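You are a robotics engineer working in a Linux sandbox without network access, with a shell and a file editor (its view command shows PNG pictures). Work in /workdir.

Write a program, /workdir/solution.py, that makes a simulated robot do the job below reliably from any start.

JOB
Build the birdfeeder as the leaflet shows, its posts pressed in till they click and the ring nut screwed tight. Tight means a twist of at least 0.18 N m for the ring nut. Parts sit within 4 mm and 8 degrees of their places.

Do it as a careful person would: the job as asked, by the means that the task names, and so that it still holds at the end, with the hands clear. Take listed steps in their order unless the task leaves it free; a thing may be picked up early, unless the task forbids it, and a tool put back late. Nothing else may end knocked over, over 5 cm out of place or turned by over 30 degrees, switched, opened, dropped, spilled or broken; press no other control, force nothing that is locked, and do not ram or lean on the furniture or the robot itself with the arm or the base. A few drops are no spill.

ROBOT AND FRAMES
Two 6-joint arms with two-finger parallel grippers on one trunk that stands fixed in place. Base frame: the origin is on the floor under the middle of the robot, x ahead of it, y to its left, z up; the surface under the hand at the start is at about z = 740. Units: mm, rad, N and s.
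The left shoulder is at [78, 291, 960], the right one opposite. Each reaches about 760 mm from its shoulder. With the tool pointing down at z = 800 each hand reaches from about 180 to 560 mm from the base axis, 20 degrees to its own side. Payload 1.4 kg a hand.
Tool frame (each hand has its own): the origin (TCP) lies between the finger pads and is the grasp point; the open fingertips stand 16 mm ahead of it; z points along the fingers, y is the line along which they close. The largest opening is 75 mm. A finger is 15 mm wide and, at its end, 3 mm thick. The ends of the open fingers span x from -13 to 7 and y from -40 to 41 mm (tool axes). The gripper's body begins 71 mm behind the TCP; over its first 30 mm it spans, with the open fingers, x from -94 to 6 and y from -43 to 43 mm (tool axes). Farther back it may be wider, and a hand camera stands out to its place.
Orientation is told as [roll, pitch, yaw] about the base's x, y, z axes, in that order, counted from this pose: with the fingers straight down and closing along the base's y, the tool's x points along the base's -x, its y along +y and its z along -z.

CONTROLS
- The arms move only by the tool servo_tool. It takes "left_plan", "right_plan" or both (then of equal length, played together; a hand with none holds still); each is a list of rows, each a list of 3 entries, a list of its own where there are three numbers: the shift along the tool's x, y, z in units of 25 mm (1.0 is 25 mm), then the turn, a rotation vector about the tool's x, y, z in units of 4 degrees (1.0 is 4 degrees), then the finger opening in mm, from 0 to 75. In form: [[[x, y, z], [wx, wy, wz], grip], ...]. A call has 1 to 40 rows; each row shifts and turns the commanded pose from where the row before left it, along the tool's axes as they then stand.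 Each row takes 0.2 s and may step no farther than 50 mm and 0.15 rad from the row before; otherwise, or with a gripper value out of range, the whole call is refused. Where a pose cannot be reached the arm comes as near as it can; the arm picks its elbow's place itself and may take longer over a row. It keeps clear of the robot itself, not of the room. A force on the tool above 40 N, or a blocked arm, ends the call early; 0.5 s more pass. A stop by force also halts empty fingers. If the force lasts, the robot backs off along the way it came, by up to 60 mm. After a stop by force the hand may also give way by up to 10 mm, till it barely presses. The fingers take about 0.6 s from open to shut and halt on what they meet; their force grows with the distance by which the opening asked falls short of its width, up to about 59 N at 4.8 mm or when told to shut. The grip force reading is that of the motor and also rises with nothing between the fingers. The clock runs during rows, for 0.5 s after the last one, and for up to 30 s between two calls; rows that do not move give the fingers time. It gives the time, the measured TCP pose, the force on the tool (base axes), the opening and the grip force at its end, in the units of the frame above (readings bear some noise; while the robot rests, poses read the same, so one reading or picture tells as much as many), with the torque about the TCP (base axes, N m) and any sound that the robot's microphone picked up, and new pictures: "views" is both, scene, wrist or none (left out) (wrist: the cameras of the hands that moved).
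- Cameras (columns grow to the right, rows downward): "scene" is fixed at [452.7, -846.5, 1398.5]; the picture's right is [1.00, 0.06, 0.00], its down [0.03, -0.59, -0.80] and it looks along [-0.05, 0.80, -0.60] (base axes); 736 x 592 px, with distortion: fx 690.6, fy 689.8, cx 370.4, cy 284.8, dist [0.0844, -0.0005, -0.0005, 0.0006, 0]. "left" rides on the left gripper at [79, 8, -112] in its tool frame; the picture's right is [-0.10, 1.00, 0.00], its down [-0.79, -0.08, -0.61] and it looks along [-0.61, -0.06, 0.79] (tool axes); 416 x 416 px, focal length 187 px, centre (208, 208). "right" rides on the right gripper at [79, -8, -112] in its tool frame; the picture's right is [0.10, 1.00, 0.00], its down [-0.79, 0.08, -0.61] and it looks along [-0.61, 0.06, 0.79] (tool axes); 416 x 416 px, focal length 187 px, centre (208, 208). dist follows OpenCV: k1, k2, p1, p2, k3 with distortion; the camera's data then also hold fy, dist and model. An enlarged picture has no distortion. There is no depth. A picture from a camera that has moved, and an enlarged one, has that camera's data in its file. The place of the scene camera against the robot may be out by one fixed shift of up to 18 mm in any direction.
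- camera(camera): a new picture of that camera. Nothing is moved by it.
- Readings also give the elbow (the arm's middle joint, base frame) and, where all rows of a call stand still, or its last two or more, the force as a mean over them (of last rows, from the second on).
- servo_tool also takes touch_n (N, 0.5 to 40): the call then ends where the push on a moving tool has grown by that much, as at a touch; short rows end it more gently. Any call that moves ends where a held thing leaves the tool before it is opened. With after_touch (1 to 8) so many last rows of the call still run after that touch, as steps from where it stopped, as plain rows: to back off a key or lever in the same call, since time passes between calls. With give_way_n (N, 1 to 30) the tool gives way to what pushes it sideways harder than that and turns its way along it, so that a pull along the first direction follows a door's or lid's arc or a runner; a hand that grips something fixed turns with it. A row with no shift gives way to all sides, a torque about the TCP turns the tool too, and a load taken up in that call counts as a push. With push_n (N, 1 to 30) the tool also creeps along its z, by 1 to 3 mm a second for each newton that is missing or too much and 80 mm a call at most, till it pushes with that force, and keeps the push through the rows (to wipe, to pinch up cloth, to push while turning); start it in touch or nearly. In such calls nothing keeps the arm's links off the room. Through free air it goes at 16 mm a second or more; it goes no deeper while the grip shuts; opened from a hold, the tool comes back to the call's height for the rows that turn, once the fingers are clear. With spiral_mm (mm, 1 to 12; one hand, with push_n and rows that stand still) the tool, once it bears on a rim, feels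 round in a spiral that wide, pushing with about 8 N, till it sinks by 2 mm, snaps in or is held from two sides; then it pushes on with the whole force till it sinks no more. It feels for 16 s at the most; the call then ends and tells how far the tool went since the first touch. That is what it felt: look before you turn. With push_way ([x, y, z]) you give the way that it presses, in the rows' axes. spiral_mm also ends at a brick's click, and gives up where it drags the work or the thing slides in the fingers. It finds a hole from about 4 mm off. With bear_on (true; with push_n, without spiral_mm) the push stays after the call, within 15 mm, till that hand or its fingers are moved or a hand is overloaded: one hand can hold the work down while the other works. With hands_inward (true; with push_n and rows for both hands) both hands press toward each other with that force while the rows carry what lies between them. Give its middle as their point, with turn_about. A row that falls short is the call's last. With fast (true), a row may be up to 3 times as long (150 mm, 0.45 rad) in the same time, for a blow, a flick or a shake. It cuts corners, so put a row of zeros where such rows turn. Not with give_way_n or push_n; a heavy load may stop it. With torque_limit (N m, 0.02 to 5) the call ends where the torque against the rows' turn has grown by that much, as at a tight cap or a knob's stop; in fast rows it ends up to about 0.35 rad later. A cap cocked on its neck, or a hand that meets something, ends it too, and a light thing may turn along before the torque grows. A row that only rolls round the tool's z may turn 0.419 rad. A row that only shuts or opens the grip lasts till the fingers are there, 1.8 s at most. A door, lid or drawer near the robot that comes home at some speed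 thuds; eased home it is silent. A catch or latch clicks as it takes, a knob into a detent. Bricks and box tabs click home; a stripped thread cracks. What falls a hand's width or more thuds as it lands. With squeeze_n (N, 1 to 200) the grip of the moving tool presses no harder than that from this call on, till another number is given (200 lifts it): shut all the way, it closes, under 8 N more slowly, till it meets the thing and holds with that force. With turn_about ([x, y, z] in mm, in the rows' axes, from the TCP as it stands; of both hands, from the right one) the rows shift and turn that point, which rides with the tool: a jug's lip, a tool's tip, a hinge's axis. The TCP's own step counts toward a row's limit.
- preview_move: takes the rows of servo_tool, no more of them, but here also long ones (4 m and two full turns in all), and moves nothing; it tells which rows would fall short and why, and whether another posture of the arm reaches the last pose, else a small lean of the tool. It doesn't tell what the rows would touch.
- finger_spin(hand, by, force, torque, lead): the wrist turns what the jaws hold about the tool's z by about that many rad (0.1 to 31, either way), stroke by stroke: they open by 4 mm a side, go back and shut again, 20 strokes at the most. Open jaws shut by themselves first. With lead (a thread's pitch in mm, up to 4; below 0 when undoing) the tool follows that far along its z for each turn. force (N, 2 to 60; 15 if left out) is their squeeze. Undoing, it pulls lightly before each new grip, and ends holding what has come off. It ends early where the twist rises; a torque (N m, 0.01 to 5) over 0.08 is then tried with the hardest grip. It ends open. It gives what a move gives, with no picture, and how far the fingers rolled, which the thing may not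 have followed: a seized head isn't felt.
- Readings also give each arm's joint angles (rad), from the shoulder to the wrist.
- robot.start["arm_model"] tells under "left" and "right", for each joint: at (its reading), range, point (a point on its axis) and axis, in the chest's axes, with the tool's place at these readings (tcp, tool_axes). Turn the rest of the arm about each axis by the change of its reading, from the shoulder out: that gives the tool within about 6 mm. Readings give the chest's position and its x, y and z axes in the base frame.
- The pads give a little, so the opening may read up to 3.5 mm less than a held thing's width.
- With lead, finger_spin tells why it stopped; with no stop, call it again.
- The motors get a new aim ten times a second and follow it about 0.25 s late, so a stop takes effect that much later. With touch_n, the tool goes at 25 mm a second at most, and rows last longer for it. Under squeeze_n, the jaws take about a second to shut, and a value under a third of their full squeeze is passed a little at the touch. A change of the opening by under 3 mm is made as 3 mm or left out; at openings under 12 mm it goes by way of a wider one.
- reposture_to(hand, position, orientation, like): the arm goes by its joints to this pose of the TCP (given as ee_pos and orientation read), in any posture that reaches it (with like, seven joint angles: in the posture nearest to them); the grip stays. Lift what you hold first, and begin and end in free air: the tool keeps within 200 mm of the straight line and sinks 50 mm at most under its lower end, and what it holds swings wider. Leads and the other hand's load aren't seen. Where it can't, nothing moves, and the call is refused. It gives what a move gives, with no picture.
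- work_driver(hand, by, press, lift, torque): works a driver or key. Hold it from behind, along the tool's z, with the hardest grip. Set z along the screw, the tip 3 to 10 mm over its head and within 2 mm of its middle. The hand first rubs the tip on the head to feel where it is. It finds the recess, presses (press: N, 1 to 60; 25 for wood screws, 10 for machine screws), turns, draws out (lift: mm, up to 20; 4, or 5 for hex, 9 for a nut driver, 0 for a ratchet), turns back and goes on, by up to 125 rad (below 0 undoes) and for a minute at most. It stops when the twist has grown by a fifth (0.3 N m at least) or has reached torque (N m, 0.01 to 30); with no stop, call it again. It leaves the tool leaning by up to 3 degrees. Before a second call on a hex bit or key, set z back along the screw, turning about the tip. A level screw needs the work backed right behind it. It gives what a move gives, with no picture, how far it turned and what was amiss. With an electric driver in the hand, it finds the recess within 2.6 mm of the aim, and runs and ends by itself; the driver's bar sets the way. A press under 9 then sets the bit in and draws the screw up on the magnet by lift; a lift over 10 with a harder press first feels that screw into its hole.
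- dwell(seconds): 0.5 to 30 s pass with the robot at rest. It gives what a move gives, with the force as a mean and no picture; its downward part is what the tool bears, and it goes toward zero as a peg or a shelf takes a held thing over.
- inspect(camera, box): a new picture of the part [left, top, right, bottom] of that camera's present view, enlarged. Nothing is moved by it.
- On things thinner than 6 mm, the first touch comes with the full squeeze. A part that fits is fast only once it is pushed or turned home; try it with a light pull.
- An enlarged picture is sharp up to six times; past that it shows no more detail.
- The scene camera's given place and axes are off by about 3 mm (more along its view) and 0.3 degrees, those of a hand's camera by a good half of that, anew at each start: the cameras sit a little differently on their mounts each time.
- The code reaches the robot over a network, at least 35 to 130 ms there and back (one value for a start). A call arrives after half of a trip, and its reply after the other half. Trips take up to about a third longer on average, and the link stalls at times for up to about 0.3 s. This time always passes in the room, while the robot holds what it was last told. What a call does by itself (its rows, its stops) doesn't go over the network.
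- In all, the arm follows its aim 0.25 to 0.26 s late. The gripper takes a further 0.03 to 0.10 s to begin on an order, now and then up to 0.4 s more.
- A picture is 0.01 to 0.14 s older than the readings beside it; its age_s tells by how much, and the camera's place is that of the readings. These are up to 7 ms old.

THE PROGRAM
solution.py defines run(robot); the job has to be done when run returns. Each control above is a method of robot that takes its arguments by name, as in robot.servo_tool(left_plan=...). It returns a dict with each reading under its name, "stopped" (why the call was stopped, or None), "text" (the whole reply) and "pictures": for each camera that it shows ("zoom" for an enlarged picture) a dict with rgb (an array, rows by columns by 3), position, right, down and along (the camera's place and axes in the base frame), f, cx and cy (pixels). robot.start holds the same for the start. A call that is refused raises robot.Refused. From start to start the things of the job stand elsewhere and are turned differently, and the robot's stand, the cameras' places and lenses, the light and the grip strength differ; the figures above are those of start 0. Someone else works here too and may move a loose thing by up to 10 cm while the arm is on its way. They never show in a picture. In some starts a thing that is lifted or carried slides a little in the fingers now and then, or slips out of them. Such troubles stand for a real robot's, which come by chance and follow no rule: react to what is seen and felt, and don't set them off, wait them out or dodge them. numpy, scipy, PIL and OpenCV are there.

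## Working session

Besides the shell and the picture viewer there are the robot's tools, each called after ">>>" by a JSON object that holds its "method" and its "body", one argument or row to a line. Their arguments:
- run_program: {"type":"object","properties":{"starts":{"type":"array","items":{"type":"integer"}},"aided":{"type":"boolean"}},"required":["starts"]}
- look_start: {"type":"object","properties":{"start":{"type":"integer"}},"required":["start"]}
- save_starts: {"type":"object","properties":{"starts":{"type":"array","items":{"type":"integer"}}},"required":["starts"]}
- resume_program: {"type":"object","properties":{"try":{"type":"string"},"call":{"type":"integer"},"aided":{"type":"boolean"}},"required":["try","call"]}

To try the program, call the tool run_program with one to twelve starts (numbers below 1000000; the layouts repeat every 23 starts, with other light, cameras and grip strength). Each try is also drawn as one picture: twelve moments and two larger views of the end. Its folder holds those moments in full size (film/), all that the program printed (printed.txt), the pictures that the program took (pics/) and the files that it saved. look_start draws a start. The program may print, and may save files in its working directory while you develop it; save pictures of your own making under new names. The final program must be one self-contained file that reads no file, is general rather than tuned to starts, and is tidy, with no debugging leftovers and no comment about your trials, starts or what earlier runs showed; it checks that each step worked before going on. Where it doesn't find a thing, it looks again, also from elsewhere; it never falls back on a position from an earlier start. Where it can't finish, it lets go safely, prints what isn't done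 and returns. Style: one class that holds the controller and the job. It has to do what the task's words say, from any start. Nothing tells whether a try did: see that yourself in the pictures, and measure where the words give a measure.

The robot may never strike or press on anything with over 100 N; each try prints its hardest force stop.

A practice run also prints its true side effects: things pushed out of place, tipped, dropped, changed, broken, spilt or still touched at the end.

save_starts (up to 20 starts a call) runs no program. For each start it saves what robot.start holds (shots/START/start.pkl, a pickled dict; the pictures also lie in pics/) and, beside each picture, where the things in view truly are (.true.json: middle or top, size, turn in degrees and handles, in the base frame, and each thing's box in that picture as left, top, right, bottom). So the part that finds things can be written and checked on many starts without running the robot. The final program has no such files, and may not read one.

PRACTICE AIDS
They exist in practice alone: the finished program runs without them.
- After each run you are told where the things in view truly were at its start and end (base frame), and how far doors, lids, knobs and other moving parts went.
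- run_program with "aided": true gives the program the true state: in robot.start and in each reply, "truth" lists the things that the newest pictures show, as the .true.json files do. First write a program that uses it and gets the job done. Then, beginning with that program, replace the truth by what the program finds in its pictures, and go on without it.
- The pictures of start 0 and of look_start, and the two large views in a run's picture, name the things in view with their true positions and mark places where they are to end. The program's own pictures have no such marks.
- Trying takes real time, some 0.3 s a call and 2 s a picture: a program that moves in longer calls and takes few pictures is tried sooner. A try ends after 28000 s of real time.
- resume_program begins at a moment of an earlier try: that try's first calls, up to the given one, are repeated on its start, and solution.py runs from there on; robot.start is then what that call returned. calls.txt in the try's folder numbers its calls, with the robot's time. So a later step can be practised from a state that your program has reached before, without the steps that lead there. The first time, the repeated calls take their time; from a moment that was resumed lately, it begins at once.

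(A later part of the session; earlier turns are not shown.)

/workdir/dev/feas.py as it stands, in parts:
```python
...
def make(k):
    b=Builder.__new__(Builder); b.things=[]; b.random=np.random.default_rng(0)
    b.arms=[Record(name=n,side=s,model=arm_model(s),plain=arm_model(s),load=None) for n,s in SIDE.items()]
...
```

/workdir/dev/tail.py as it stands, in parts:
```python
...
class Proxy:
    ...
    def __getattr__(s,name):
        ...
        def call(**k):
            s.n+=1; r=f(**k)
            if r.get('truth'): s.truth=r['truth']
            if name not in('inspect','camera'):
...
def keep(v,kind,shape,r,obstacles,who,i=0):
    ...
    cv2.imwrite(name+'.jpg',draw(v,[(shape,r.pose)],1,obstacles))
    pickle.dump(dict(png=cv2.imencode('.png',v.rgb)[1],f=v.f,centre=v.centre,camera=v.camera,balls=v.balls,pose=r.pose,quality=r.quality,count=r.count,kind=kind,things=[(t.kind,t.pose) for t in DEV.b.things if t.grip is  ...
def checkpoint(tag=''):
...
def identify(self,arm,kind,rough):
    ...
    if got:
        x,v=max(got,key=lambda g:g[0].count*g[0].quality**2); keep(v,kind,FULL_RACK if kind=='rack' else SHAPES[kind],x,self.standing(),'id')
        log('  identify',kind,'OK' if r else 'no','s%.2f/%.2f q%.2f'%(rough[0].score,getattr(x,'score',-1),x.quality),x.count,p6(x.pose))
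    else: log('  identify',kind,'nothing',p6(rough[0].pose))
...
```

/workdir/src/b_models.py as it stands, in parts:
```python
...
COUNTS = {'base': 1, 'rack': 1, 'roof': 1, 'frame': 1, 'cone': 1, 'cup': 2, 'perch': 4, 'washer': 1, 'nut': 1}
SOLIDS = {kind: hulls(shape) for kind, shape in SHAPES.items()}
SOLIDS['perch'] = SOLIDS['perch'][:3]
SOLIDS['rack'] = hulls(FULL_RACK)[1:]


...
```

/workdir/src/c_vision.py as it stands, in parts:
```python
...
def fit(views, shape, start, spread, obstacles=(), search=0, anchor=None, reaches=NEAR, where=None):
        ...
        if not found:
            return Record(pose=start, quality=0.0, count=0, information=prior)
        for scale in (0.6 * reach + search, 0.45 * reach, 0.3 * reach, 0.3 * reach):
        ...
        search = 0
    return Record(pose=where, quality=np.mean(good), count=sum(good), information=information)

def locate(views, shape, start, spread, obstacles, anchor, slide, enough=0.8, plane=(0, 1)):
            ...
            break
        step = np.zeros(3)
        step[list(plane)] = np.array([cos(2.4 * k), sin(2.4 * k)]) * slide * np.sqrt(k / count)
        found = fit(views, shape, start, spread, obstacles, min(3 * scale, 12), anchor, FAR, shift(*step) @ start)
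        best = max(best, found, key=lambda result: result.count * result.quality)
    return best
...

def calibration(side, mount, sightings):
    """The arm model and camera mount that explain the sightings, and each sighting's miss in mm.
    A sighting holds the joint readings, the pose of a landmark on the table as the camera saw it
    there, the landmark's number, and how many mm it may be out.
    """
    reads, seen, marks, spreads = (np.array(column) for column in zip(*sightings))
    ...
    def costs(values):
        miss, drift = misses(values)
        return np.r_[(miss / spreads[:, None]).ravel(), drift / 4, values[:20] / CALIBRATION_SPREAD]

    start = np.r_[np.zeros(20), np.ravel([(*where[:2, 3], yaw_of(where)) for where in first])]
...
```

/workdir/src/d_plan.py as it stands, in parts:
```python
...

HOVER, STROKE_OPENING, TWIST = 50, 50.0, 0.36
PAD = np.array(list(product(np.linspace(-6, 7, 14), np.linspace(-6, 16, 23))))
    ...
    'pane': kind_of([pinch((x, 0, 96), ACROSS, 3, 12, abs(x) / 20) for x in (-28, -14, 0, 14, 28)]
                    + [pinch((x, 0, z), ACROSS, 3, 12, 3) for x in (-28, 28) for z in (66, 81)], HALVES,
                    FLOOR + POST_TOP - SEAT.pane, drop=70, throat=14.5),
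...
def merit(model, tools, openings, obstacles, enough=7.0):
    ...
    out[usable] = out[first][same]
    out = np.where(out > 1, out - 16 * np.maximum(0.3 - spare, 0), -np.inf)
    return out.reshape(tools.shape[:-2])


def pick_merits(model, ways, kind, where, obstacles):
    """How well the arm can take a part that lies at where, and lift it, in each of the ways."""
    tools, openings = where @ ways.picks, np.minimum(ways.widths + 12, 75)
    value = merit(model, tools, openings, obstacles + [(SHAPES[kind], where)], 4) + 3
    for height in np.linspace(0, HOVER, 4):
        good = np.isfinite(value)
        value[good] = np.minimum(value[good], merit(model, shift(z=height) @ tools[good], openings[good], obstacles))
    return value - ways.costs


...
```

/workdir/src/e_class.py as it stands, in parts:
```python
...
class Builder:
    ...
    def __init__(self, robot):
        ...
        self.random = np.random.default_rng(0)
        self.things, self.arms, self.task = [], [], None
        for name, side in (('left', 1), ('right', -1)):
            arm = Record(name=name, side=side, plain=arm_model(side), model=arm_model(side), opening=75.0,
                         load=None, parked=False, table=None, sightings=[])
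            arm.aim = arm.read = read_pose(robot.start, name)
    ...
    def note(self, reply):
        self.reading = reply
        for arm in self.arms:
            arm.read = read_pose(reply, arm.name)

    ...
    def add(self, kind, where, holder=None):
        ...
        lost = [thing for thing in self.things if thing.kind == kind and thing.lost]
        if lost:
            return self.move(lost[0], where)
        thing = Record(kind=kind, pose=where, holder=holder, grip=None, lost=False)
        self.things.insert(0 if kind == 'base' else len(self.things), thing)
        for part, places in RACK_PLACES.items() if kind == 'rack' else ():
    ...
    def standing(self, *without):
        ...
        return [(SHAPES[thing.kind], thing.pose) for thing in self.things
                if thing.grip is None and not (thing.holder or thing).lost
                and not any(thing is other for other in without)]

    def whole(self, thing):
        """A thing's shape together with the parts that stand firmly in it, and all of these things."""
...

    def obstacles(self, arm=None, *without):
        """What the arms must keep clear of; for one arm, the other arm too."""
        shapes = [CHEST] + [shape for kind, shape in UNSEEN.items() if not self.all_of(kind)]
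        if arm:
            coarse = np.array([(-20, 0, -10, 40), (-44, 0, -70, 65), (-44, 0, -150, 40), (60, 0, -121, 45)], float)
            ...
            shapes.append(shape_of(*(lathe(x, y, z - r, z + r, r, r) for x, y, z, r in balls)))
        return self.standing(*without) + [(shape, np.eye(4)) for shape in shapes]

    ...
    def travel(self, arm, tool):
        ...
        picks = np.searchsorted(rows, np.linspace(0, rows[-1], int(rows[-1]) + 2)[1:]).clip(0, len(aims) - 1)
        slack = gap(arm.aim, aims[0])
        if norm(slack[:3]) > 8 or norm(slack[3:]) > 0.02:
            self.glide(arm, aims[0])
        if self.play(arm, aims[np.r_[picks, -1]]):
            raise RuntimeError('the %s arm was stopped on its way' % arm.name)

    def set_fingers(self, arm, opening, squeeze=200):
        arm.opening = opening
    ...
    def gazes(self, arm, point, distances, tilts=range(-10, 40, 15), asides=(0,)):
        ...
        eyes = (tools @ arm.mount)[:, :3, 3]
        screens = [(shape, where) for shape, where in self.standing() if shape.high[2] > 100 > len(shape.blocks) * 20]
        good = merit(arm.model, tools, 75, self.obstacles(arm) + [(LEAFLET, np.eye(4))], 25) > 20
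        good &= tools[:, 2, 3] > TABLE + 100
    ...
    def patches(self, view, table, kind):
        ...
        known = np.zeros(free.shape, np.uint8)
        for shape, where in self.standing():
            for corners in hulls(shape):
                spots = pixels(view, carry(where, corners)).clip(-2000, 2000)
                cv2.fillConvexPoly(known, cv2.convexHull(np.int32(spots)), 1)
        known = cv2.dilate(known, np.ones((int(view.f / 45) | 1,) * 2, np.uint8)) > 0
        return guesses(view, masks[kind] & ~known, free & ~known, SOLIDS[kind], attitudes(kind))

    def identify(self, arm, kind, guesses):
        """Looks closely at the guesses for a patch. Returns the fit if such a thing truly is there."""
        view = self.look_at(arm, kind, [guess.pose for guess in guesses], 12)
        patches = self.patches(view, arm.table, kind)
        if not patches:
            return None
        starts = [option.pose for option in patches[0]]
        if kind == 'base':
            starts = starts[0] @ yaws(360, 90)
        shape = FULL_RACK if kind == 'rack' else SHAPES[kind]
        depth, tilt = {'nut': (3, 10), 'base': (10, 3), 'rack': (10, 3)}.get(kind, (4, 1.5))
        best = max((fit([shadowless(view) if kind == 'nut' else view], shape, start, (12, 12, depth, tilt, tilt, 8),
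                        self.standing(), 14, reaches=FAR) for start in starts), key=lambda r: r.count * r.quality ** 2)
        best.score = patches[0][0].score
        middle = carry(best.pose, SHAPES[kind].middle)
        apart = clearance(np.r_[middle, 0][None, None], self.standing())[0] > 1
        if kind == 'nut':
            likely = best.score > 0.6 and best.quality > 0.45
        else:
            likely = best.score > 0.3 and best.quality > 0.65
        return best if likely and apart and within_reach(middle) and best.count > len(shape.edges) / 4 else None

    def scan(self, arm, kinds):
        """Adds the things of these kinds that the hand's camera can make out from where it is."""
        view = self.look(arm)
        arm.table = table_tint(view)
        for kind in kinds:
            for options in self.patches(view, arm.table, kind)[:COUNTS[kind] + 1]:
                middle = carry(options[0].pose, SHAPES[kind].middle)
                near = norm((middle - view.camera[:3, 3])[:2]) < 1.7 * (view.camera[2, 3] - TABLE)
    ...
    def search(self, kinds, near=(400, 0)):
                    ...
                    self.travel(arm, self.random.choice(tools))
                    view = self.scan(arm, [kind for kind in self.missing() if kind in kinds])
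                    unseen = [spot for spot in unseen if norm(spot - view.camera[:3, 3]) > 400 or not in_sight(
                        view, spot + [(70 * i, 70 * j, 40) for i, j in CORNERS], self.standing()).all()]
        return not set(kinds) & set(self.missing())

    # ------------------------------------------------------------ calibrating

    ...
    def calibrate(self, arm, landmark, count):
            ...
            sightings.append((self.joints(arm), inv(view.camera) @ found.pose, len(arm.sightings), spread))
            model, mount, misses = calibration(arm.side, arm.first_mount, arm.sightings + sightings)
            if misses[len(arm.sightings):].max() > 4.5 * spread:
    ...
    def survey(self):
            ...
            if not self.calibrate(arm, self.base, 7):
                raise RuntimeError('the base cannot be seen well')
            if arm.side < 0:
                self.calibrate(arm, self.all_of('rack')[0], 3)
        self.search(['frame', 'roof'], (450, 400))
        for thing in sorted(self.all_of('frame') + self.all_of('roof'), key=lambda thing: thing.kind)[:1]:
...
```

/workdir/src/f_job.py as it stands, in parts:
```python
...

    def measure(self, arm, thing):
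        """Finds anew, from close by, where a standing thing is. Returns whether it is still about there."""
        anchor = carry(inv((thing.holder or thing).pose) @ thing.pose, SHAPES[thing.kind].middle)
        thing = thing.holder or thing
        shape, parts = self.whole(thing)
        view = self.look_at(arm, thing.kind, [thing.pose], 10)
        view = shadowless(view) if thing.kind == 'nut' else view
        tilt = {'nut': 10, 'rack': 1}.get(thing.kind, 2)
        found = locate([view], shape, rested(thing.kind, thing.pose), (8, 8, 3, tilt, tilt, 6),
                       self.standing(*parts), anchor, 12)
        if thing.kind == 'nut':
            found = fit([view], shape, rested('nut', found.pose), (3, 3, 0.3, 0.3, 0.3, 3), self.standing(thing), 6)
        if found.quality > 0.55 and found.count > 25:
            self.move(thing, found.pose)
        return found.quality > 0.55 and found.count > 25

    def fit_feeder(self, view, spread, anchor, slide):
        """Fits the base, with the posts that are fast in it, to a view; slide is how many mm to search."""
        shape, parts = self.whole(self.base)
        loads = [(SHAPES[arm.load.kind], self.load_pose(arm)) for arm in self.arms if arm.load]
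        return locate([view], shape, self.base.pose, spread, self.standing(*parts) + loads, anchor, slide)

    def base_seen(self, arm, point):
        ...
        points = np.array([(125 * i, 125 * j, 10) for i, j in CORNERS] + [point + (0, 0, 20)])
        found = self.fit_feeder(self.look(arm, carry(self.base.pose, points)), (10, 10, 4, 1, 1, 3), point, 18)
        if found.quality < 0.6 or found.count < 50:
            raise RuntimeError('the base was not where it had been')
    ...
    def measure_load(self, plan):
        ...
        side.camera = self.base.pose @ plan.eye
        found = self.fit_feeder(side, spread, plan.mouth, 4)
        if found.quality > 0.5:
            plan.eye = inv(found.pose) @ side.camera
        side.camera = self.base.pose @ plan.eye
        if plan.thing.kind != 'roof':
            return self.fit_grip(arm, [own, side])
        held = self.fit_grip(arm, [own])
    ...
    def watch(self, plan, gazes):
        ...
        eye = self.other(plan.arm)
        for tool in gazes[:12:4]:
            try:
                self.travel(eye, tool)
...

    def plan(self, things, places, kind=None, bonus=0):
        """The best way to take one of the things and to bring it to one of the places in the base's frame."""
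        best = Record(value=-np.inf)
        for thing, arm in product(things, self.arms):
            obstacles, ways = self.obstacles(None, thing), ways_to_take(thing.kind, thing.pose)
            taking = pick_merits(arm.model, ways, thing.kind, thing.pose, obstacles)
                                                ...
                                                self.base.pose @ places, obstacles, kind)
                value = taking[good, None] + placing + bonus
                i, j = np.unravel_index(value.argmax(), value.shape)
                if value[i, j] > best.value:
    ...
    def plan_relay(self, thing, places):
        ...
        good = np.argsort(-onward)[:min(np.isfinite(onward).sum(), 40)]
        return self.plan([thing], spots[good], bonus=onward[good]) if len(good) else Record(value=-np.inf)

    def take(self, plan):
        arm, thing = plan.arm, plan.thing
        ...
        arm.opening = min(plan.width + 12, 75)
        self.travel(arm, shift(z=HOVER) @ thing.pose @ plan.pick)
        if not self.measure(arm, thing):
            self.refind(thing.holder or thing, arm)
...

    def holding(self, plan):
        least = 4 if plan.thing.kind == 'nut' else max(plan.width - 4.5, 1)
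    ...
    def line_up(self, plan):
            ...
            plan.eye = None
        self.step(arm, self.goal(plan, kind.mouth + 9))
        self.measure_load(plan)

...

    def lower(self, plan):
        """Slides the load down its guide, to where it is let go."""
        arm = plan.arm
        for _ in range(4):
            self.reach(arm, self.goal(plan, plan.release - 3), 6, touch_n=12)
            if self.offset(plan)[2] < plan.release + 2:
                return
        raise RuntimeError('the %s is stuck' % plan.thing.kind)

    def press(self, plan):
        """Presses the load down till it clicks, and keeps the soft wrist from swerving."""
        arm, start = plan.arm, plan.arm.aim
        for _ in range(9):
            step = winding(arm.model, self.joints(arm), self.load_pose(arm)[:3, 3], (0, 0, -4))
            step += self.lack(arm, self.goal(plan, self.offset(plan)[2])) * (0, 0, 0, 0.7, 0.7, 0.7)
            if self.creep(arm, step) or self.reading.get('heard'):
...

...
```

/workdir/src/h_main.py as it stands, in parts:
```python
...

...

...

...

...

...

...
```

```bash
cd /workdir && cat > /tmp/ed.py <<'EOF'
def ed(f,*pairs):
    p='/workdir/src/'+f; s=open(p).read()
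    for a,b in zip(pairs[::2],pairs[1::2]):
        assert s.count(a)==1,(f,s.count(a),a[:80]); s=s.replace(a,b)
    open(p,'w').write(s)
def between(f,a,b,new):
    p='/workdir/src/'+f; s=open(p).read(); assert s.count(a)==1,(f,a); i=s.index(a); j=s.index(b,i) if b else len(s); open(p,'w').write(s[:i]+new+s[j:])
EOF
cp /tmp/ed.py dev/ed.py; cat > /tmp/e1.py <<'EOF'
exec(open('/workdir/dev/ed.py').read())
ed('c_vision.py',
"return Record(pose=start, quality=0.0, count=0, information=prior)","return Record(pose=start, quality=0.0, count=0, seen=0)",
"return Record(pose=where, quality=np.mean(good), count=sum(good), information=information)","return Record(pose=where, quality=np.mean(good), count=sum(good), seen=len(good))",
"""        step = np.zeros(3)
        step[list(plane)] = np.array([cos(2.4 * k), sin(2.4 * k)]) * slide * np.sqrt(k / count)
        found = fit(views, shape, start, spread, obstacles, min(3 * scale, 12), anchor, FAR, shift(*step) @ start)
""","""        step = np.r_[0, 0, 0, radians(spread[3:]) * sin(k * np.array([1.7, 2.9, 4.1]))]
        step[list(plane)] = np.array([cos(2.4 * k), sin(2.4 * k)]) * slide * np.sqrt(k / count)
        found = fit(views, shape, start, spread, obstacles, min(3 * scale, 12), anchor, FAR,
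                    nudged(start, step, carry(start, anchor)))
""",
"def calibration(side, mount, sightings):","def calibration(side, mount, sightings, datum=None):",
"""there, the landmark's number, and how many mm it may be out.
""","""there, the landmark's number, and how many mm it may be out. datum is the first landmark's pose, if known.
""",
"""        return np.r_[(miss / spreads[:, None]).ravel(), drift / 4, values[:20] / CALIBRATION_SPREAD]
""","""        tie = [] if datum is None else gap(datum, shift(*values[20:22]) @ about(2, values[22]))[[0, 1, 5]] * (2, 2, 400)
        return np.r_[(miss / spreads[:, None]).ravel(), drift / 4, tie, values[:20] / CALIBRATION_SPREAD]
""")
ed('d_plan.py',
"HOVER, STROKE_OPENING, TWIST = 50, 50.0, 0.36","HOVER, STROKE_OPENING, TWIST = 60, 50.0, 0.36",
"[pinch((x, 0, z), ACROSS, 3, 12, 3) for x in (-28, 28) for z in (66, 81)], HALVES,","[pinch((x, 0, 81), ACROSS, 3, 12, 3) for x in (-28, 28)], HALVES,",
"""    out = np.where(out > 1, out - 16 * np.maximum(0.3 - spare, 0), -np.inf)
""","""    stretch = np.maximum(norm(rows[:, (3, 7)] - model.root[:2, 3], axis=1) - 400, 0)
    out = np.where(out > 1, out - 16 * np.maximum(0.3 - spare, 0) - 0.012 * stretch, -np.inf)
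""",
"""def pick_merits(""","""def opening_for(width):
    return np.clip(width + 12.0, 25, 75)


def pick_merits(""",
"tools, openings = where @ ways.picks, np.minimum(ways.widths + 12, 75)","tools, openings = where @ ways.picks, opening_for(ways.widths)",
"""    return value - ways.costs
""","""    eyes = (shift(z=HOVER) @ tools @ shift(79, 0, -112))[:, :3, 3]
    return value - ways.costs - 6 * hidden(CHEST, carry(where, SHAPES[kind].middle), eyes, 8)
""")
ed('e_class.py',
"self.things, self.arms, self.task = [], [], None","self.things, self.glimpses, self.arms = [], [], []\n        self.task = self.datum = None\n        self.clicks = self.failures = 0",
"load=None, parked=False, table=None, sightings=[])","load=None, parked=False, free_height=TABLE, table=None, sightings=[])",
"""        self.reading = reply
""","""        self.reading = reply
        self.clicks += 'snap' in reply.get('heard', '')
""",
"""        shapes = [CHEST] + [shape for kind, shape in UNSEEN.items() if not self.all_of(kind)]
""","""        shapes = [shape for kind, shape in UNSEEN.items() if not self.all_of(kind)]
        lost = [(SHAPES[thing.kind], thing.pose) for thing in self.things if (thing.holder or thing).lost]
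""",
"return self.standing(*without) + [(shape, np.eye(4)) for shape in shapes]","return self.screens(*without) + lost + [(shape, np.eye(4)) for shape in shapes]",
"""    def whole(self, thing):""","""    def screens(self, *without):
        \"\"\"What may hide things from a camera.\"\"\"
        return self.standing(*without) + [(CHEST, np.eye(4))]

    def whole(self, thing):""",
"""        slack = gap(arm.aim, aims[0])
""","""        slack, arm.free_height = gap(arm.aim, aims[0]), TABLE
""",
"""            raise RuntimeError('the %s arm was stopped on its way' % arm.name)
""","""            raise RuntimeError('the %s arm was stopped on its way' % arm.name)
        arm.free_height = tool[2, 3]
""",
"""        screens = [(shape, where) for shape, where in self.standing() if shape.high[2] > 100 > len(shape.blocks) * 20]
""","""        screens = [(shape, where) for shape, where in self.screens() if shape.high[2] > 100 > len(shape.blocks) * 20]
""",
"""        for shape, where in self.standing():
            for corners in hulls(shape):
""","""        for shape, where in self.standing():
            for corners in hulls(shape) if shape is not SHAPES['rack'] or kind in ('nut', 'washer') else ():
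""",
"model, mount, misses = calibration(arm.side, arm.first_mount, arm.sightings + sightings)","model, mount, misses = calibration(arm.side, arm.first_mount, arm.sightings + sightings, self.datum)",
"""                raise RuntimeError('the base cannot be seen well')
            if arm.side < 0:
""","""                raise RuntimeError('the base cannot be seen well')
            if arm.side < 0:
                self.datum = self.base.pose
""")
between('e_class.py',"    def identify(self","    def scan(self",'''    def identify(self, arm, kind, guesses):
        """Looks closely at the guesses for a patch. Returns the fit if such a thing truly is there."""
        view = self.look_at(arm, kind, [guess.pose for guess in guesses], 12)
        patches = self.patches(view, arm.table, kind)
        if not patches:
            return None
        starts = [option.pose for option in patches[0]]
        if kind == 'base':
            starts = starts[0] @ yaws(360, 90)
        shape, views = self.expected(kind), [shadowless(view) if kind == 'nut' else view]
        depth, tilt = {'nut': (3, 10), 'base': (10, 3), 'rack': (10, 3)}.get(kind, (4, 1.5))
        spread = (12, 12, depth, tilt, tilt, 8)
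        found = max((fit(views, shape, start, spread, self.screens(), 14, reaches=FAR) for start in starts),
                    key=lambda result: result.count * result.quality ** 2)
        if kind in UNSEEN and found.quality < 0.8 and patches[0][0].score > 0.5:
            found = max((locate(views, shape, start, spread, self.screens(), shape.middle, 25) for start in starts),
                        key=lambda result: result.count * result.quality ** 2)
        found.score = patches[0][0].score
        middle, eye = carry(found.pose, SHAPES[kind].middle), view.camera[:3, 3]
        likely = found.score > 0.6 and found.quality > 0.45 if kind == 'nut' else found.score > 0.3 and found.quality > 0.62
        apart = clearance(np.r_[middle, 0][None, None], self.standing())[0] > 1
        if not (likely and apart and within_reach(middle) and found.count > len(shape.edges) / 4):
            return None
        again = any(kind == other and norm(middle - spot) < 12 and norm(eye - place) > 60
                    for other, spot, place in self.glimpses)
        self.glimpses.append((kind, middle, eye))
        return found if again or kind in UNSEEN or found.score * found.quality > 0.5 else None

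''')
ed('e_class.py',
"""    def obstacles(self, arm=None, *without):""","""    def expected(self, kind):
        \"\"\"The shape that a missing thing of this kind should show.\"\"\"
        lost = [thing for thing in self.things if thing.kind == kind and thing.lost]
        return self.whole(lost[0])[0] if lost else FULL_RACK if kind == 'rack' else SHAPES[kind]

    def obstacles(self, arm=None, *without):""",
"""        return guesses(view, masks[kind] & ~known, free & ~known, SOLIDS[kind], attitudes(kind))
""","""        solids = hulls(self.expected(kind))[{'rack': slice(1, None), 'perch': slice(3)}.get(kind, slice(None))]
        return guesses(view, masks[kind] & ~known, free & ~known, solids, attitudes(kind)) if solids else []
""",
"""        if lost:
            return self.move(lost[0], where)
""","""        if lost:
            lost[0].holder = None
            return self.move(lost[0], where)
""",
"if thing.grip is None and not (thing.holder or thing).lost\n","if thing.grip is None and not thing.lost and not (thing.holder or thing).lost\n",
"lost = [(SHAPES[thing.kind], thing.pose) for thing in self.things if (thing.holder or thing).lost]","lost = [(SHAPES[thing.kind], thing.pose) for thing in self.things if thing.lost or (thing.holder or thing).lost]",
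"""                    unseen = [spot for spot in unseen if norm(spot - view.camera[:3, 3]) > 400 or not in_sight(
                        view, spot + [(70 * i, 70 * j, 40) for i, j in CORNERS], self.standing()).all()]
""","""                    unseen = [spot for spot in unseen if norm(spot - view.camera[:3, 3]) > 400 or not in_sight(
                        view, spot + [(70 * i, 70 * j, 40) for i, j in CORNERS], self.standing()).all()]
                    unseen += [middle for kind, middle, _ in self.glimpses[glimpses:] if kind in self.missing()
                               and clearance(np.r_[middle, 0][None, None], self.standing())[0] > 10]
""",
"""                    view = self.scan(arm, [kind for kind in self.missing() if kind in kinds])
""","""                    glimpses = len(self.glimpses)
                    view = self.scan(arm, [kind for kind in self.missing() if kind in kinds])
""")
ed('b_models.py',"""SOLIDS = {kind: hulls(shape) for kind, shape in SHAPES.items()}
SOLIDS['perch'] = SOLIDS['perch'][:3]
SOLIDS['rack'] = hulls(FULL_RACK)[1:]
""","")
EOF
python3 /tmp/e1.py; grep -n SOLIDS -r src dev/tail.py dev/off.py dev/x_job.py
```

```text
(no output)
```

```bash
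cd /workdir && cat > /tmp/e2.py <<'EOF'
exec(open('/workdir/dev/ed.py').read())
ed('e_class.py',"""                    unseen += [middle for kind, middle, _ in self.glimpses[glimpses:] if kind in self.missing()
                               and clearance(np.r_[middle, 0][None, None], self.standing())[0] > 10]
""","","""                    glimpses = len(self.glimpses)
""","")
between('f_job.py',"    def measure(self, arm, thing):","    def fit_feeder(",'''    def measure(self, arm, thing):
        """Finds anew, from close by, where a standing thing is. If it is gone from there, looks for it."""
        body, middle = thing.holder or thing, SHAPES[thing.kind].middle
        shape, parts = self.whole(body)
        view = self.look_at(arm, body.kind, [body.pose], 10)
        view = shadowless(view) if thing.kind == 'nut' else view
        tilt = {'nut': 10, 'rack': 1}.get(body.kind, 2)
        found = locate([view], shape, rested(body.kind, body.pose), (8, 8, 3, tilt, tilt, 6),
                       self.screens(*parts), carry(inv(body.pose) @ thing.pose, middle), 12)
        if thing.kind == 'nut':
            found = fit([view], shape, rested('nut', found.pose), (3, 3, 0.3, 0.3, 0.3, 3), self.screens(thing), 6)
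        if found.quality > 0.55 and found.count > 25:
            self.move(body, found.pose)
            if body is not thing:
                body, found = thing, locate([view], SHAPES[thing.kind], thing.pose, (0.5, 0.5, 0.5, 2, 2, 1),
                                            self.screens(thing), np.zeros(3), 1)
        if found.quality < 0.5 and found.seen > 40:
            self.refind(body, arm)
            raise RuntimeError('the %s was not where it had been' % body.kind)

''')
ed('f_job.py',
"""        return locate([view], shape, self.base.pose, spread, self.standing(*parts) + loads, anchor, slide)
""","""        return locate([view], shape, self.base.pose, spread, self.screens(*parts) + loads, anchor, slide)
""",
"""        found = self.fit_feeder(self.look(arm, carry(self.base.pose, points)), (10, 10, 4, 1, 1, 3), point, 18)
""","""        found = self.fit_feeder(self.look(arm, carry(self.base.pose, points)), (10, 10, 4, 1.3, 1.3, 3), point, 18)
""",
"""        found = self.fit_feeder(side, spread, plan.mouth, 4)
        if found.quality > 0.5:
            plan.eye = inv(found.pose) @ side.camera
""","""        found = self.fit_feeder(side, spread, plan.mouth, 4)
        if found.quality < 0.6:
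            found = self.fit_feeder(side, (5, 5, 3, 1, 1, 1), plan.mouth, 12)
        if found.quality > 0.5:
            plan.eye = inv(found.pose) @ side.camera
""",
"""        for tool in gazes[:12:4]:
""","""        for tool in self.random.permutation(gazes[:20])[:3] if self.failures else gazes[:12:4]:
""",
"""                value = taking[good, None] + placing + bonus
""","""                value = taking[good, None] + placing + bonus + 0.7 * self.failures * self.random.normal(size=(len(good), 1))
""",
"""        self.travel(arm, shift(z=HOVER) @ thing.pose @ plan.pick)
""","""        self.travel(arm, shift(z=HOVER) @ thing.pose @ plan.pick)
""")
between('f_job.py',"    def take(self, plan):","    def holding(",'''    def approach(self, plan):
        """Brings the open fingers round the thing. Returns the pose that they were meant to reach."""
        arm, thing = plan.arm, plan.thing
        self.park(self.other(arm))
        arm.opening = opening_for(plan.width)
        self.travel(arm, shift(z=HOVER) @ thing.pose @ plan.pick)
        for attempt in range(5):
            self.measure(arm, thing)
            tool = thing.pose @ plan.pick
            tips = carry(tool, [(7, 0, 16), (-6, 0, 16)])[:, 2].min()
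            above = carry(thing.pose, np.vstack(hulls(SHAPES[thing.kind])))[:, 2].max() + 7 - tips
            if attempt and norm((tool - self.tool(arm))[:2, 3]) < 1.5 + 0.5 * attempt:
                break
            if not attempt:
                self.reach(arm, shift(z=above + 9) @ tool, 12)
            self.step(arm, shift(z=above) @ tool, 12 if attempt else 0, 0.9)
        if above > 16:
            self.step(arm, shift(z=8) @ tool)
        self.step(arm, shift(z=TABLE - 1 - tips) @ tool if thing.kind in ('washer', 'nut') and tips < TABLE + 4 else tool)
        return tool

    def take(self, plan):
        arm, thing = plan.arm, plan.thing
        tool = self.approach(plan)
        self.set_fingers(arm, 0, 12 if thing.kind == 'cup' else 200)
        self.play(arm, [arm.aim] * 2)
        if not self.holding(plan):
            thing.lost = thing.holder is None
            raise RuntimeError('the %s was not gripped well' % thing.kind)
        held = self.tool(arm)
        thing.grip = plan.grip @ shift(*(inv(tool) @ held)[:3, 3] * (1, 0, 1))
        arm.load, thing.holder = thing, None
        if self.glide(arm, shift(z=18) @ arm.aim, 6) or self.reach(arm, shift(z=HOVER) @ held) or not self.holding(plan):
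            raise RuntimeError('the %s did not come up with the hand' % thing.kind)

''')
between('f_job.py',"    def lower(self, plan):","    def let_go(",'''    def lower(self, plan):
        """Slides the load down its guide, to where it is let go."""
        for _ in range(4):
            self.reach(plan.arm, self.goal(plan, plan.release - 3), 6, touch_n=12)
            if not self.holding(plan):
                break
            if self.offset(plan)[2] < plan.release + (5 if plan.thing.kind == 'post' else 2):
                return
        raise RuntimeError('the %s does not slide home' % plan.thing.kind)

    def press(self, plan, clicks):
        """Presses the load down till there has been a further click, and keeps the soft wrist from swerving."""
        arm, start = plan.arm, plan.arm.aim
        for _ in range(9):
            step = winding(arm.model, self.joints(arm), self.load_pose(arm)[:3, 3], (0, 0, -4))
            step += self.lack(arm, self.goal(plan, self.offset(plan)[2])) * (0, 0, 0, 0.7, 0.7, 0.7)
            if self.clicks > clicks or self.creep(arm, step):
                break
        self.glide(arm, start, 5)
        return self.clicks > clicks

''')
ed('f_job.py',"""        self.step(arm, self.goal(plan, kind.mouth + 9))
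""","""        arm.free_height = self.goal(plan, kind.clear + 20)[2, 3]
        self.step(arm, self.goal(plan, kind.mouth + 9))
""")
between('h_main.py',"    def put_in(self","    def install(",'''    def put_in(self, plan):
        self.line_up(plan)
        clicks = self.clicks
        self.enter(plan)
        self.lower(plan)
        if plan.thing.kind == 'post' and not any(self.press(plan, clicks) for _ in range(3)):
            self.flaws.append('a post did not click')
        self.let_go(plan, self.base)

''')
between('h_main.py',"    def recover(self","    def build(",'''    def recover(self):
        """Brings the hands into free air after a step has failed, and notes a load that is gone."""
        for arm in self.arms:
            thing = arm.load
            if thing and not self.holding(self.task):
                thing.pose, thing.lost = rested(thing.kind, self.load_pose(arm)), True
                thing.grip = arm.load = None
            if not arm.load and arm.opening < 1:
                self.set_fingers(arm, opening_for(self.task.width))
            rise = arm.free_height - self.tool(arm)[2, 3]
            if rise > 10:
                self.reach(arm, shift(z=rise) @ self.tool(arm), 10, touch_n=20)

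    def persist(self, step, *arguments):
        for self.failures in range(6):
            try:
                return step(*arguments)
            except RuntimeError as trouble:
                print('Setback: %s.' % trouble)
                self.recover()
        raise RuntimeError('too many setbacks')

''')
ed('e_class.py',"self.things, self.glimpses, self.arms = [], [], []","self.things, self.glimpses, self.flaws, self.arms = [], [], [], []")
EOF
python3 /tmp/e2.py; python3 - <<'EOF'
p='/workdir/dev/tail.py'; s=open(p).read()
s=s.replace("for o,w in obstacles]),open","for o,w in obstacles if any(s is o for s in SHAPES.values())]),open")
s=s.replace("""            if r.get('truth'): s.truth=r['truth']""","""            if r.get('truth'): s.truth=r['truth']""")
s=s.replace("""    if got:
        x,v=max(got,key=lambda g:g[0].count*g[0].quality**2)""","""    if got:
        x,v=max(got,key=lambda g:g[0].count*g[0].quality**2+1000*hasattr(g[0],'score'))""")
open(p,'w').write(s)
p='/workdir/dev/feas.py'; s=open(p).read()
s=s.replace("b.things=[];","b.things=[]; b.failures=0;")
open(p,'w').write(s)
EOF
./build.sh job; time bash feas.sh 1-12
```

```text
1925 solution.py
0 cone l6 (0s) | post l9 r10 r10 r11 (3s) | pane l8 l8 r8 r8 (2s) | cup l11 l9 (0s) | perch l9 l11 r7 r1 (3s) | frame l10 (0s) | roof l10 (0s) | washer l9 (0s) | nut (0s) stroke [30, 28]
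1 cone l2 (0s) | post l3 r9 r8 r10 (2s) | pane l7 r5 r2 FAIL (1s) | cup l11 l10 (1s) | perch r7 l11 r10 r0 (3s) | frame l9 (0s) | roof l9 (0s) | washer l7 (0s) | nut (0s) stroke [28, 27]
2 cone l4 (0s) | post l6 r9 l9 r10 (3s) | pane r7 l8 r7 r8 (2s) | cup l9 l9 (0s) | perch r-5 l12 r10 l10 (3s) | frame l9 (0s) | roof l10 (0s) | washer l8 (0s) | nut (0s) stroke [28, 26]
3 cone l0 (0s) | post r6 r11 r11 r11 (3s) | pane l6 r9 r9 r10 (2s) | cup l9 r7 (0s) | perch r8 r7 r11 r5 (2s) | frame l8 (0s) | roof l9 (0s) | washer l8 (0s) | nut (0s) stroke [28, 28]
4 cone l4 (0s) | post r9 l10 l10 r11 (3s) | pane l9 r9 l8 r9 (2s) | cup l11 l6 (0s) | perch l11 r11 l11 r6 (3s) | frame l10 (0s) | roof l10 (0s) | washer l9 (0s) | nut (0s) stroke [30, 26]
5 cone l1 (0s) | post l8 r10 r10 r11 (3s) | pane l7 l7 r8 r7 (2s) | cup l5 l1 (0s) | perch l10 r8 l7 r4 (3s) | frame l9 (0s) | roof l8 (0s) | washer l8 (0s) | nut (0s) stroke [30, 29]
6 cone l2 (0s) | post r6 r10 r10 r11 (3s) | pane l5 r9 r8 r9 (2s) | cup r8 l7 (0s) | perch r2 r6 r11 r0 (2s) | frame l9 (0s) | roof l9 (0s) | washer l7 (0s) | nut (0s) stroke [28, 29]
7 cone l5 (0s) | post r10 r12 r12 r12 (4s) | pane r9 r10 r9 r10 (2s) | cup l11 r9 (0s) | perch r11 r11 r13 r8 (3s) | frame l9 (0s) | roof l10 (0s) | washer l9 (0s) | nut (0s) stroke [29, 28]
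8 cone l3 (0s) | post r5 r10 r10 r10 (3s) | pane r6 r9 r8 r5 (2s) | cup l11 l10 (1s) | perch r8 l12 r12 r12 (5s) | frame l10 (0s) | roof l10 (0s) | washer l8 (0s) | nut (0s) stroke [29, 29]
9 cone r3 (0s) | post r10 r12 r12 r11 (3s) | pane r9 r9 r9 r9 (2s) | cup l9 l10 (0s) | perch r11 r11 r12 r7 (3s) | frame l8 (0s) | roof l9 (0s) | washer r8 (0s) | nut (0s) stroke [29, 29]
10 cone l5 (0s) | post l9 r12 r12 r12 (3s) | pane r8 l8 r8 r9 (2s) | cup r8 l9 (0s) | perch r11 r9 r8 l8 (3s) | frame l9 (0s) | roof l9 (0s) | washer l8 (0s) | nut (0s) stroke [29, 28]
11 cone l4 (0s) | post r8 r12 r12 r12 (4s) | pane l7 r9 r9 r10 (2s) | cup l10 l10 (1s) | perch l10 r11 r12 r11 (3s) | frame l8 (0s) | roof l10 (0s) | washer l7 (0s) | nut (0s) stroke [29, 28]
real	0m55.475s
user	1m44.198s
sys	0m1.036s
```

```bash
cd /workdir && cat > /tmp/t2.py <<'EOF'
exec(open('/workdir/dev/feas.py').read().split("if __name__")[0])
b=make(1); print(b.base.pose[:3,3],np.degrees(yaw_of(b.base.pose)),b.all_of('rack')[0].pose[:3,3])
dry(b,['cone','post'])
for seat in b.vacant('pane'):
    print((b.base.pose@seat)[:2,3])
    for t in b.all_of('pane'):
        p=b.plan([t],seat@KINDS['pane'].turns,'pane')
        print('   ',t.pose[:2,3],'%.1f'%p.value,*([p.arm.name,ty(t.pose@p.pick),ty(b.base.pose@p.place@p.grip),p.release,p.grip[:3,3]] if p.value>-99 else []))
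EOF
python3 /tmp/t2.py
```

```text
[513.  71. 740.] -102.0 [ 580. -245.  740.]
[557.02  61.64]
    [ 471. -183.] -inf
    [ 471. -307.] -inf
    [ 523. -183.] -inf
    [ 523. -307.] -inf
[522.36 115.02]
    [ 471. -183.] 7.2 left -90/54 -12/54 12.818181818181813 [ 3.81 -0.   98.91]
    [ 471. -307.] -inf
    [ 523. -183.] 4.4 left -90/65 -12/65 25.63636363636364 [18.32 -0.   97.11]
    [ 523. -307.] -inf
[468.98  80.36]
    [ 471. -183.] 4.1 right 90/35 78/35 25.63636363636364 [-30.48   0.   101.12]
    [ 471. -307.] 5.4 right 90/45 78/45 25.63636363636364 [ -3.21   0.   100.26]
    [ 523. -183.] 2.9 right 90/35 78/35 25.63636363636364 [-30.48   0.   101.12]
    [ 523. -307.] -2.8 right 90/45 78/45 64.0909090909091 [24.79  0.   85.26]
[503.64  26.98]
    [ 471. -183.] 6.9 left -90/54 -12/54 12.818181818181813 [ 3.81 -0.   98.91]
    [ 471. -307.] 4.3 right 90/45 -12/45 12.818181818181813 [ -3.21   0.   100.26]
    [ 523. -183.] 4.2 left -90/65 -12/65 25.63636363636364 [18.32 -0.   97.11]
    [ 523. -307.] -inf
```

```bash
cd /workdir && python3 - <<'EOF'
exec(open('/workdir/dev/ed.py').read())
ed('d_plan.py',"[pinch((x, 0, 81), ACROSS, 3, 12, 3) for x in (-28, 28)], HALVES,","[pinch((x, 0, z), ACROSS, 3, 12, 3) for x in (-28, 28) for z in (66, 81)], HALVES,",
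"HOVER, STROKE_OPENING, TWIST = 60, 50.0, 0.36","HOVER, STROKE_OPENING, TWIST = 50, 50.0, 0.36",
"""def pick_merits(""","""def headroom(kind, where, tools):
    \"\"\"How far tool poses must be raised for the fingertips to be clear above the part.\"\"\"
    tips = carry(tools, [(7, 0, 16), (-6, 0, 16)])[..., 2].min(-1)
    return carry(where, np.vstack(hulls(SHAPES[kind])))[:, 2].max() + 7 - tips


def pick_merits(""",
"""    for height in np.linspace(0, HOVER, 4):
        good = np.isfinite(value)
        value[good] = np.minimum(value[good], merit(model, shift(z=height) @ tools[good], openings[good], obstacles))
""","""    for heights in np.linspace(0, np.maximum(headroom(kind, where, tools) + 15, HOVER), 4):
        good = np.isfinite(value)
        value[good] = np.minimum(value[good], merit(model, (shift(z=heights) @ tools)[good], openings[good], obstacles))
""")
ed('f_job.py',"""        self.travel(arm, shift(z=HOVER) @ thing.pose @ plan.pick)
""","""        above = headroom(thing.kind, thing.pose, thing.pose @ plan.pick)
        self.travel(arm, shift(z=max(above + 15, HOVER)) @ thing.pose @ plan.pick)
""","""            tips = carry(tool, [(7, 0, 16), (-6, 0, 16)])[:, 2].min()
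            above = carry(thing.pose, np.vstack(hulls(SHAPES[thing.kind])))[:, 2].max() + 7 - tips
""","","""        if above > 16:
""","""        tips = carry(tool, [(7, 0, 16), (-6, 0, 16)])[:, 2].min()
        if above > 16:
""")
EOF
python3 /tmp/t2.py | head -6; python3 - <<'EOF'
exec(open('/workdir/dev/off.py').read())
for k in range(12):
    T=dict(truth(k)); print(k,T['base'][:2,3],round(np.degrees(yaw_of(T['base']))),T['rack'][:2,3].round(),round(np.degrees(yaw_of(T['rack']))),T['roof'][:2,3],T['frame'][:2,3])
EOF
```

```text
[513.  71. 740.] -102.0 [ 580. -245.  740.]
[557.02  61.64]
    [ 471. -183.] -inf
    [ 471. -307.] -inf
    [ 523. -183.] -inf
    [ 523. -307.] -inf
0 [435. 100.] -90 [ 524. -200.] -1 [606. 424.] [291. 491.]
1 [513.  71.] -102 [ 580. -245.] 0 [603. 452.] [362. 489.]
2 [464. 138.] 79 [ 530. -145.] 0 [526. 541.] [293. 463.]
3 [440.   4.] 178 [ 530. -295.] 0 [607. 387.] [311. 375.]
4 [453. 140.] -83 [ 480. -145.] 0 [571. 544.] [332. 550.]
5 [430.  62.] 95 [ 536. -241.] -1 [685. 387.] [395. 468.]
6 [479. -10.] 91 [ 530. -295.] 0 [589. 342.] [333. 448.]
7 [350.  23.] -91 [ 513. -281.] 2 [618. 351.] [308. 368.]
8 [450.  31.] -98 [ 570. -259.] -2 [505. 429.] [304. 397.]
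9 [418. -60.] 175 [ 530. -345.] 0 [548. 335.] [334. 298.]
10 [364.  47.] -92 [ 530. -245.] 0 [634. 456.] [420. 509.]
11 [415.   9.] -89 [ 486. -286.] 1 [533. 365.] [298. 367.]
```

```bash
cd /workdir && cat > /tmp/t3.py <<'EOF'
exec(open('/workdir/dev/feas.py').read().split("if __name__")[0])
b=make(1); dry(b,['cone','post']); seat=b.vacant('pane')[0] if 0 else max(b.vacant('pane'),key=lambda s:(b.base.pose@s)[0,3])
for t in b.all_of('pane'):
  ways=ways_to_take('pane',t.pose); obs=b.obstacles(None,t)
  for a in b.arms:
    pl,rel=place_merits(a.model,ways.grips,ways.widths,b.base.pose@seat@KINDS['pane'].turns,obs,'pane'); pk=pick_merits(a.model,ways,'pane',t.pose,obs)
    ok=np.flatnonzero(np.isfinite(pl.max(1)))
    print(t.pose[:2,3],a.name,len(ok),np.isfinite(pk).sum(),' '.join('%s(%d,%d)%.0f/%.0f'%(ty(b.base.pose@seat@KINDS['pane'].turns[pl[i].argmax()]@ways.grips[i]),*ways.grips[i][[0,2],3],pl[i].max(),pk[i]) for i in ok[:8]))
EOF
python3 /tmp/t3.py
```

```text
[ 471. -183.] left 0 18 
[ 471. -183.] right 58 83 78/54(-31,98)0/-inf 78/65(-32,97)1/-inf 78/78(-32,94)1/-inf 78/90(-33,91)-0/-inf 78/65(-23,97)-0/-inf 78/78(-23,94)-1/-inf 78/90(-23,91)-1/-inf 78/54(-17,98)0/-inf
[ 471. -307.] left 0 0 
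[ 471. -307.] right 58 118 78/54(-31,98)0/-inf 78/65(-32,97)1/-inf 78/78(-32,94)1/-inf 78/90(-33,91)-0/-inf 78/65(-23,97)-0/-inf 78/78(-23,94)-1/-inf 78/90(-23,91)-1/-inf 78/54(-17,98)0/-inf
[ 523. -183.] left 0 3 
[ 523. -183.] right 58 58 78/54(-31,98)0/-inf 78/65(-32,97)1/-inf 78/78(-32,94)1/-inf 78/90(-33,91)-0/-inf 78/65(-23,97)-0/-inf 78/78(-23,94)-1/-inf 78/90(-23,91)-1/-inf 78/54(-17,98)0/-inf
[ 523. -307.] left 0 0 
[ 523. -307.] right 58 98 78/54(-31,98)0/-inf 78/65(-32,97)1/-inf 78/78(-32,94)1/-inf 78/90(-33,91)-0/-inf 78/65(-23,97)-0/-inf 78/78(-23,94)-1/-inf 78/90(-23,91)-1/-inf 78/54(-17,98)0/-inf
```

```bash
cd /workdir && python3 - <<'EOF'
exec(open('/workdir/dev/ed.py').read())
ed('f_job.py',"def plan(self, things, places, kind=None, bonus=0):","def plan(self, things, places, kind=None, bonus=0, without=()):",
"obstacles, ways = self.obstacles(None, thing), ways_to_take(thing.kind, thing.pose)","obstacles, ways = self.obstacles(None, thing, *without), ways_to_take(thing.kind, thing.pose)")
between('h_main.py',"    def choose(self","    def replan(",'''    def choose(self, kind):
        """What to do next with a part of this kind. The far and the awkward seats are filled first, and a part
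        is kept back for a seat that it can only be taken to once the other parts are out of the way."""
        loose = [thing for thing in self.all_of(kind) if thing.holder is not self.base]
        places = [seat @ KINDS[kind].turns for seat in self.vacant(kind)]
        plans = [self.plan(loose, turns, kind) for turns in places]
        kept = [self.plan(loose, turns, kind, without=loose).thing for turns, plan in zip(places, plans) if not plan.thing]
        free = [thing for thing in loose if not any(thing is other for other in kept)]
        for options in [self.plan(free, turns, kind) for turns in places if len(free) < len(loose)], plans:
            if any(plan.thing for plan in options):
                return min((plan for plan in options if plan.thing),
                           key=lambda plan: plan.value - 0.05 * (self.base.pose @ plan.place)[0, 3])
        for thing, turns in product(loose, places):
            plan = self.plan_relay(thing, turns) if thing.holder is None else None
            if plan and plan.thing:
                return plan
        raise RuntimeError('the %s cannot be brought to its place' % kind)

''')
ed('f_job.py',"        best = Record(value=-np.inf)\n","        best = Record(value=-np.inf, thing=None)\n",
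"        return self.plan([thing], spots[good], bonus=onward[good]) if len(good) else Record(value=-np.inf)","        return self.plan([thing] if len(good) else [], spots[good], bonus=onward[good])")
EOF
cat > dev/mc.py <<'EOF'
exec(open('/workdir/dev/feas.py').read().split("if __name__")[0])
def layout(seed):
    r=np.random.default_rng(seed); b=make(0); b.things=[]
    y=r.uniform(-70,150); b.add('base',shift(r.uniform(345,525),y,TABLE)@about(2,radians(r.integers(4)*90+r.uniform(-13,13))))
    b.add('rack',shift(r.uniform(475,585),y-r.uniform(284,320),TABLE)@about(2,radians(r.uniform(-2,2))))
    def drop(kind,xs,ys,rad):
        for _ in range(3000):
            p=np.array([r.uniform(*xs),r.uniform(*ys),TABLE+5]); w=shift(p[0],p[1],TABLE)@about(2,r.uniform(0,2*pi))
            pts=carry(w,np.vstack(hulls(SHAPES[kind]))); pts[:,2]=TABLE+7; pts=np.vstack([pts,p])
            if min(distance(s,carry(inv(o),pts)).min() for s,o in b.standing())>rad: return b.add(kind,w)
        print('noroom',kind)
    drop('roof',(500,690),(y+320,y+420),15); drop('frame',(285,420),(y+340,y+460),15); drop('cone',(300,630),(y+80,y+260),20)
    for _ in range(2): drop('cup',(187,645),(y-110,y+190),20)
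    for _ in range(4): drop('perch',(205,660),(max(y-520,-530),y+40),14)
    drop('washer',(260,500),(y+30,y+250),20)
    for _ in range(3000):
        w=shift(r.uniform(230,620),r.uniform(y+30,y+300),TABLE)@attitudes('nut')[r.integers(4)][r.integers(24)]
        if min(distance(s,carry(inv(o),w[None,:3,3])).min() for s,o in b.standing())>45: b.add('nut',rested('nut',w)); break
    return b
if __name__=='__main__':
  for seed in range(int(sys.argv[1]),int(sys.argv[2])):
    b=layout(seed); pos=b.base.pose[:2,3].round(); yaw=np.degrees(yaw_of(b.base.pose)); rk=b.all_of('rack')[0].pose[:2,3].round(); o=dry(b)
    print(seed,pos,'%d'%yaw,rk,' | '.join(x.split(' (')[0] for x in o.split(' | ') if 'FAIL' in x or 'R' in x),flush=True)
EOF
export OMP_NUM_THREADS=1; timeout 560 python3 dev/mc.py 0 40 > /tmp/m1.txt & timeout 560 python3 dev/mc.py 100 140 > /tmp/m2.txt; wait; cat /tmp/m1.txt /tmp/m2.txt | wc -l; cat /tmp/m1.txt /tmp/m2.txt | grep "FAIL\|noroom"; cat /tmp/m1.txt /tmp/m2.txt | grep -o "\(nut\|perch\|cup\|washer\|cone\|frame\|roof\)[^|]*R" | awk '{print $1}' | sort | uniq -c
```

```text
80
5 [490. 107.] 84 [ 481. -191.] perch l12 r7 r1 FAIL
8 [523.   2.] 7 [ 571. -296.] perch r11 r8 r11 FAIL
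10 [382. 140.] -99 [ 531. -149.] nut FAIL
11 [435. -42.] 167 [ 491. -359.] nut FAIL
13 [499. 120.] -6 [ 483. -198.] perch l12 r11 r9 FAIL
14 [410. 113.] 9 [ 546. -191.] nut FAIL
34 [502. -69.] 3 [ 528. -382.] perch r11 r8 r11 FAIL
104 [470. 114.] 80 [ 516. -197.] perch r7 r8 r3 FAIL | nut Rl27 l13
105 [523.  70.] -179 [ 519. -221.] perch r0 l10 r0 FAIL
110 [437. 135.] 0 [ 501. -181.] nut FAIL
118 [514. 135.] 82 [ 533. -151.] perch l11 r11 l11 FAIL
132 [490. -39.] 9 [ 567. -345.] pane r8 r9 r6 FAIL
136 [358. -42.] -3 [ 567. -344.] nut FAIL
     18 nut
      2 perch
```

```bash
cd /workdir && cat > /tmp/t4.py <<'EOF'
exec(open('/workdir/dev/mc.py').read().split("if __name__=='__main__':\n  for seed")[0])
for seed in (10,11,14,110,136):
    b=layout(seed); n=b.all_of('nut')[0]
    for kind in list(KINDS)[:-1]:
        for t,s in zip(b.all_of(kind),seats(kind)): t.pose,t.holder=b.base.pose@s,b.base
    w=ways_to_take('nut',n.pose); obs=b.obstacles(None,n)
    print(seed,n.pose[:3,3],'axis',n.pose[:3,2],'ringnormal',n.pose[:3,1],len(w.picks),[(np.isfinite(pick_merits(a.model,w,'nut',n.pose,obs)).sum(),np.isfinite(place_merits(a.model,w.grips,w.widths,b.base.pose@seats('nut')[0]@KINDS['nut'].turns,obs,'nut')[0].max(1)).sum()) for a in b.arms])
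for run in ['047_start%d'%k for k in range(3,9)]:
    import re
    m=re.search(r'\[(\d+) [^\]]*\] CHECKPOINT survey',open('runs/%s/log.txt'%run).read()); b=load(run,m.group(1)); n=b.all_of('nut')[0]; print(run,n.pose[:3,3],'axis',n.pose[:3,2],'ringnormal',n.pose[:3,1])
EOF
python3 /tmp/t4.py
```

```text
10 [543.51 275.71 751.65] axis [ 0.69  0.69 -0.21] ringnormal [0.15 0.15 0.98] 24 [(np.int64(0), np.int64(10)), (np.int64(0), np.int64(7))]
11 [605.85  95.61 748.81] axis [-0.49 -0.85  0.17] ringnormal [-0.87  0.5   0.  ] 24 [(np.int64(0), np.int64(8)), (np.int64(0), np.int64(10))]
14 [615.49 239.05 748.9 ] axis [-0.87 -0.5   0.  ] ringnormal [-0.24  0.42  0.88] 24 [(np.int64(0), np.int64(11)), (np.int64(0), np.int64(7))]
110 [261.76 183.01 748.9 ] axis [0.97 0.26 0.  ] ringnormal [ 0.12 -0.46  0.88] 24 [(np.int64(0), np.int64(10)), (np.int64(0), np.int64(5))]
136 [587.07   6.16 748.9 ] axis [-1.  0.  0.] ringnormal [-0.   -0.48  0.88] 24 [(np.int64(0), np.int64(9)), (np.int64(0), np.int64(11))]
047_start3 [250.98 -15.05 750.57] axis [-0.42  0.89 -0.18] ringnormal [-0.07  0.16  0.98]
047_start4 [207.68 357.57 747.93] axis [ 0.95  0.31 -0.02] ringnormal [0.01 0.01 1.  ]
047_start5 [265.   262.79 749.98] axis [ 0.59  0.79 -0.15] ringnormal [0.02 0.17 0.99]
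047_start6 [ 232.03 -158.19  750.15] axis [ 0.9  -0.41 -0.18] ringnormal [ 0.16 -0.08  0.98]
047_start7 [258.17 187.46 749.66] axis [-0.67  0.74 -0.1 ] ringnormal [-0.13  0.02  0.99]
047_start8 [314.97 258.73 739.34] axis [-0.01 -0.    1.  ] ringnormal [-0.99 -0.1  -0.01]
```

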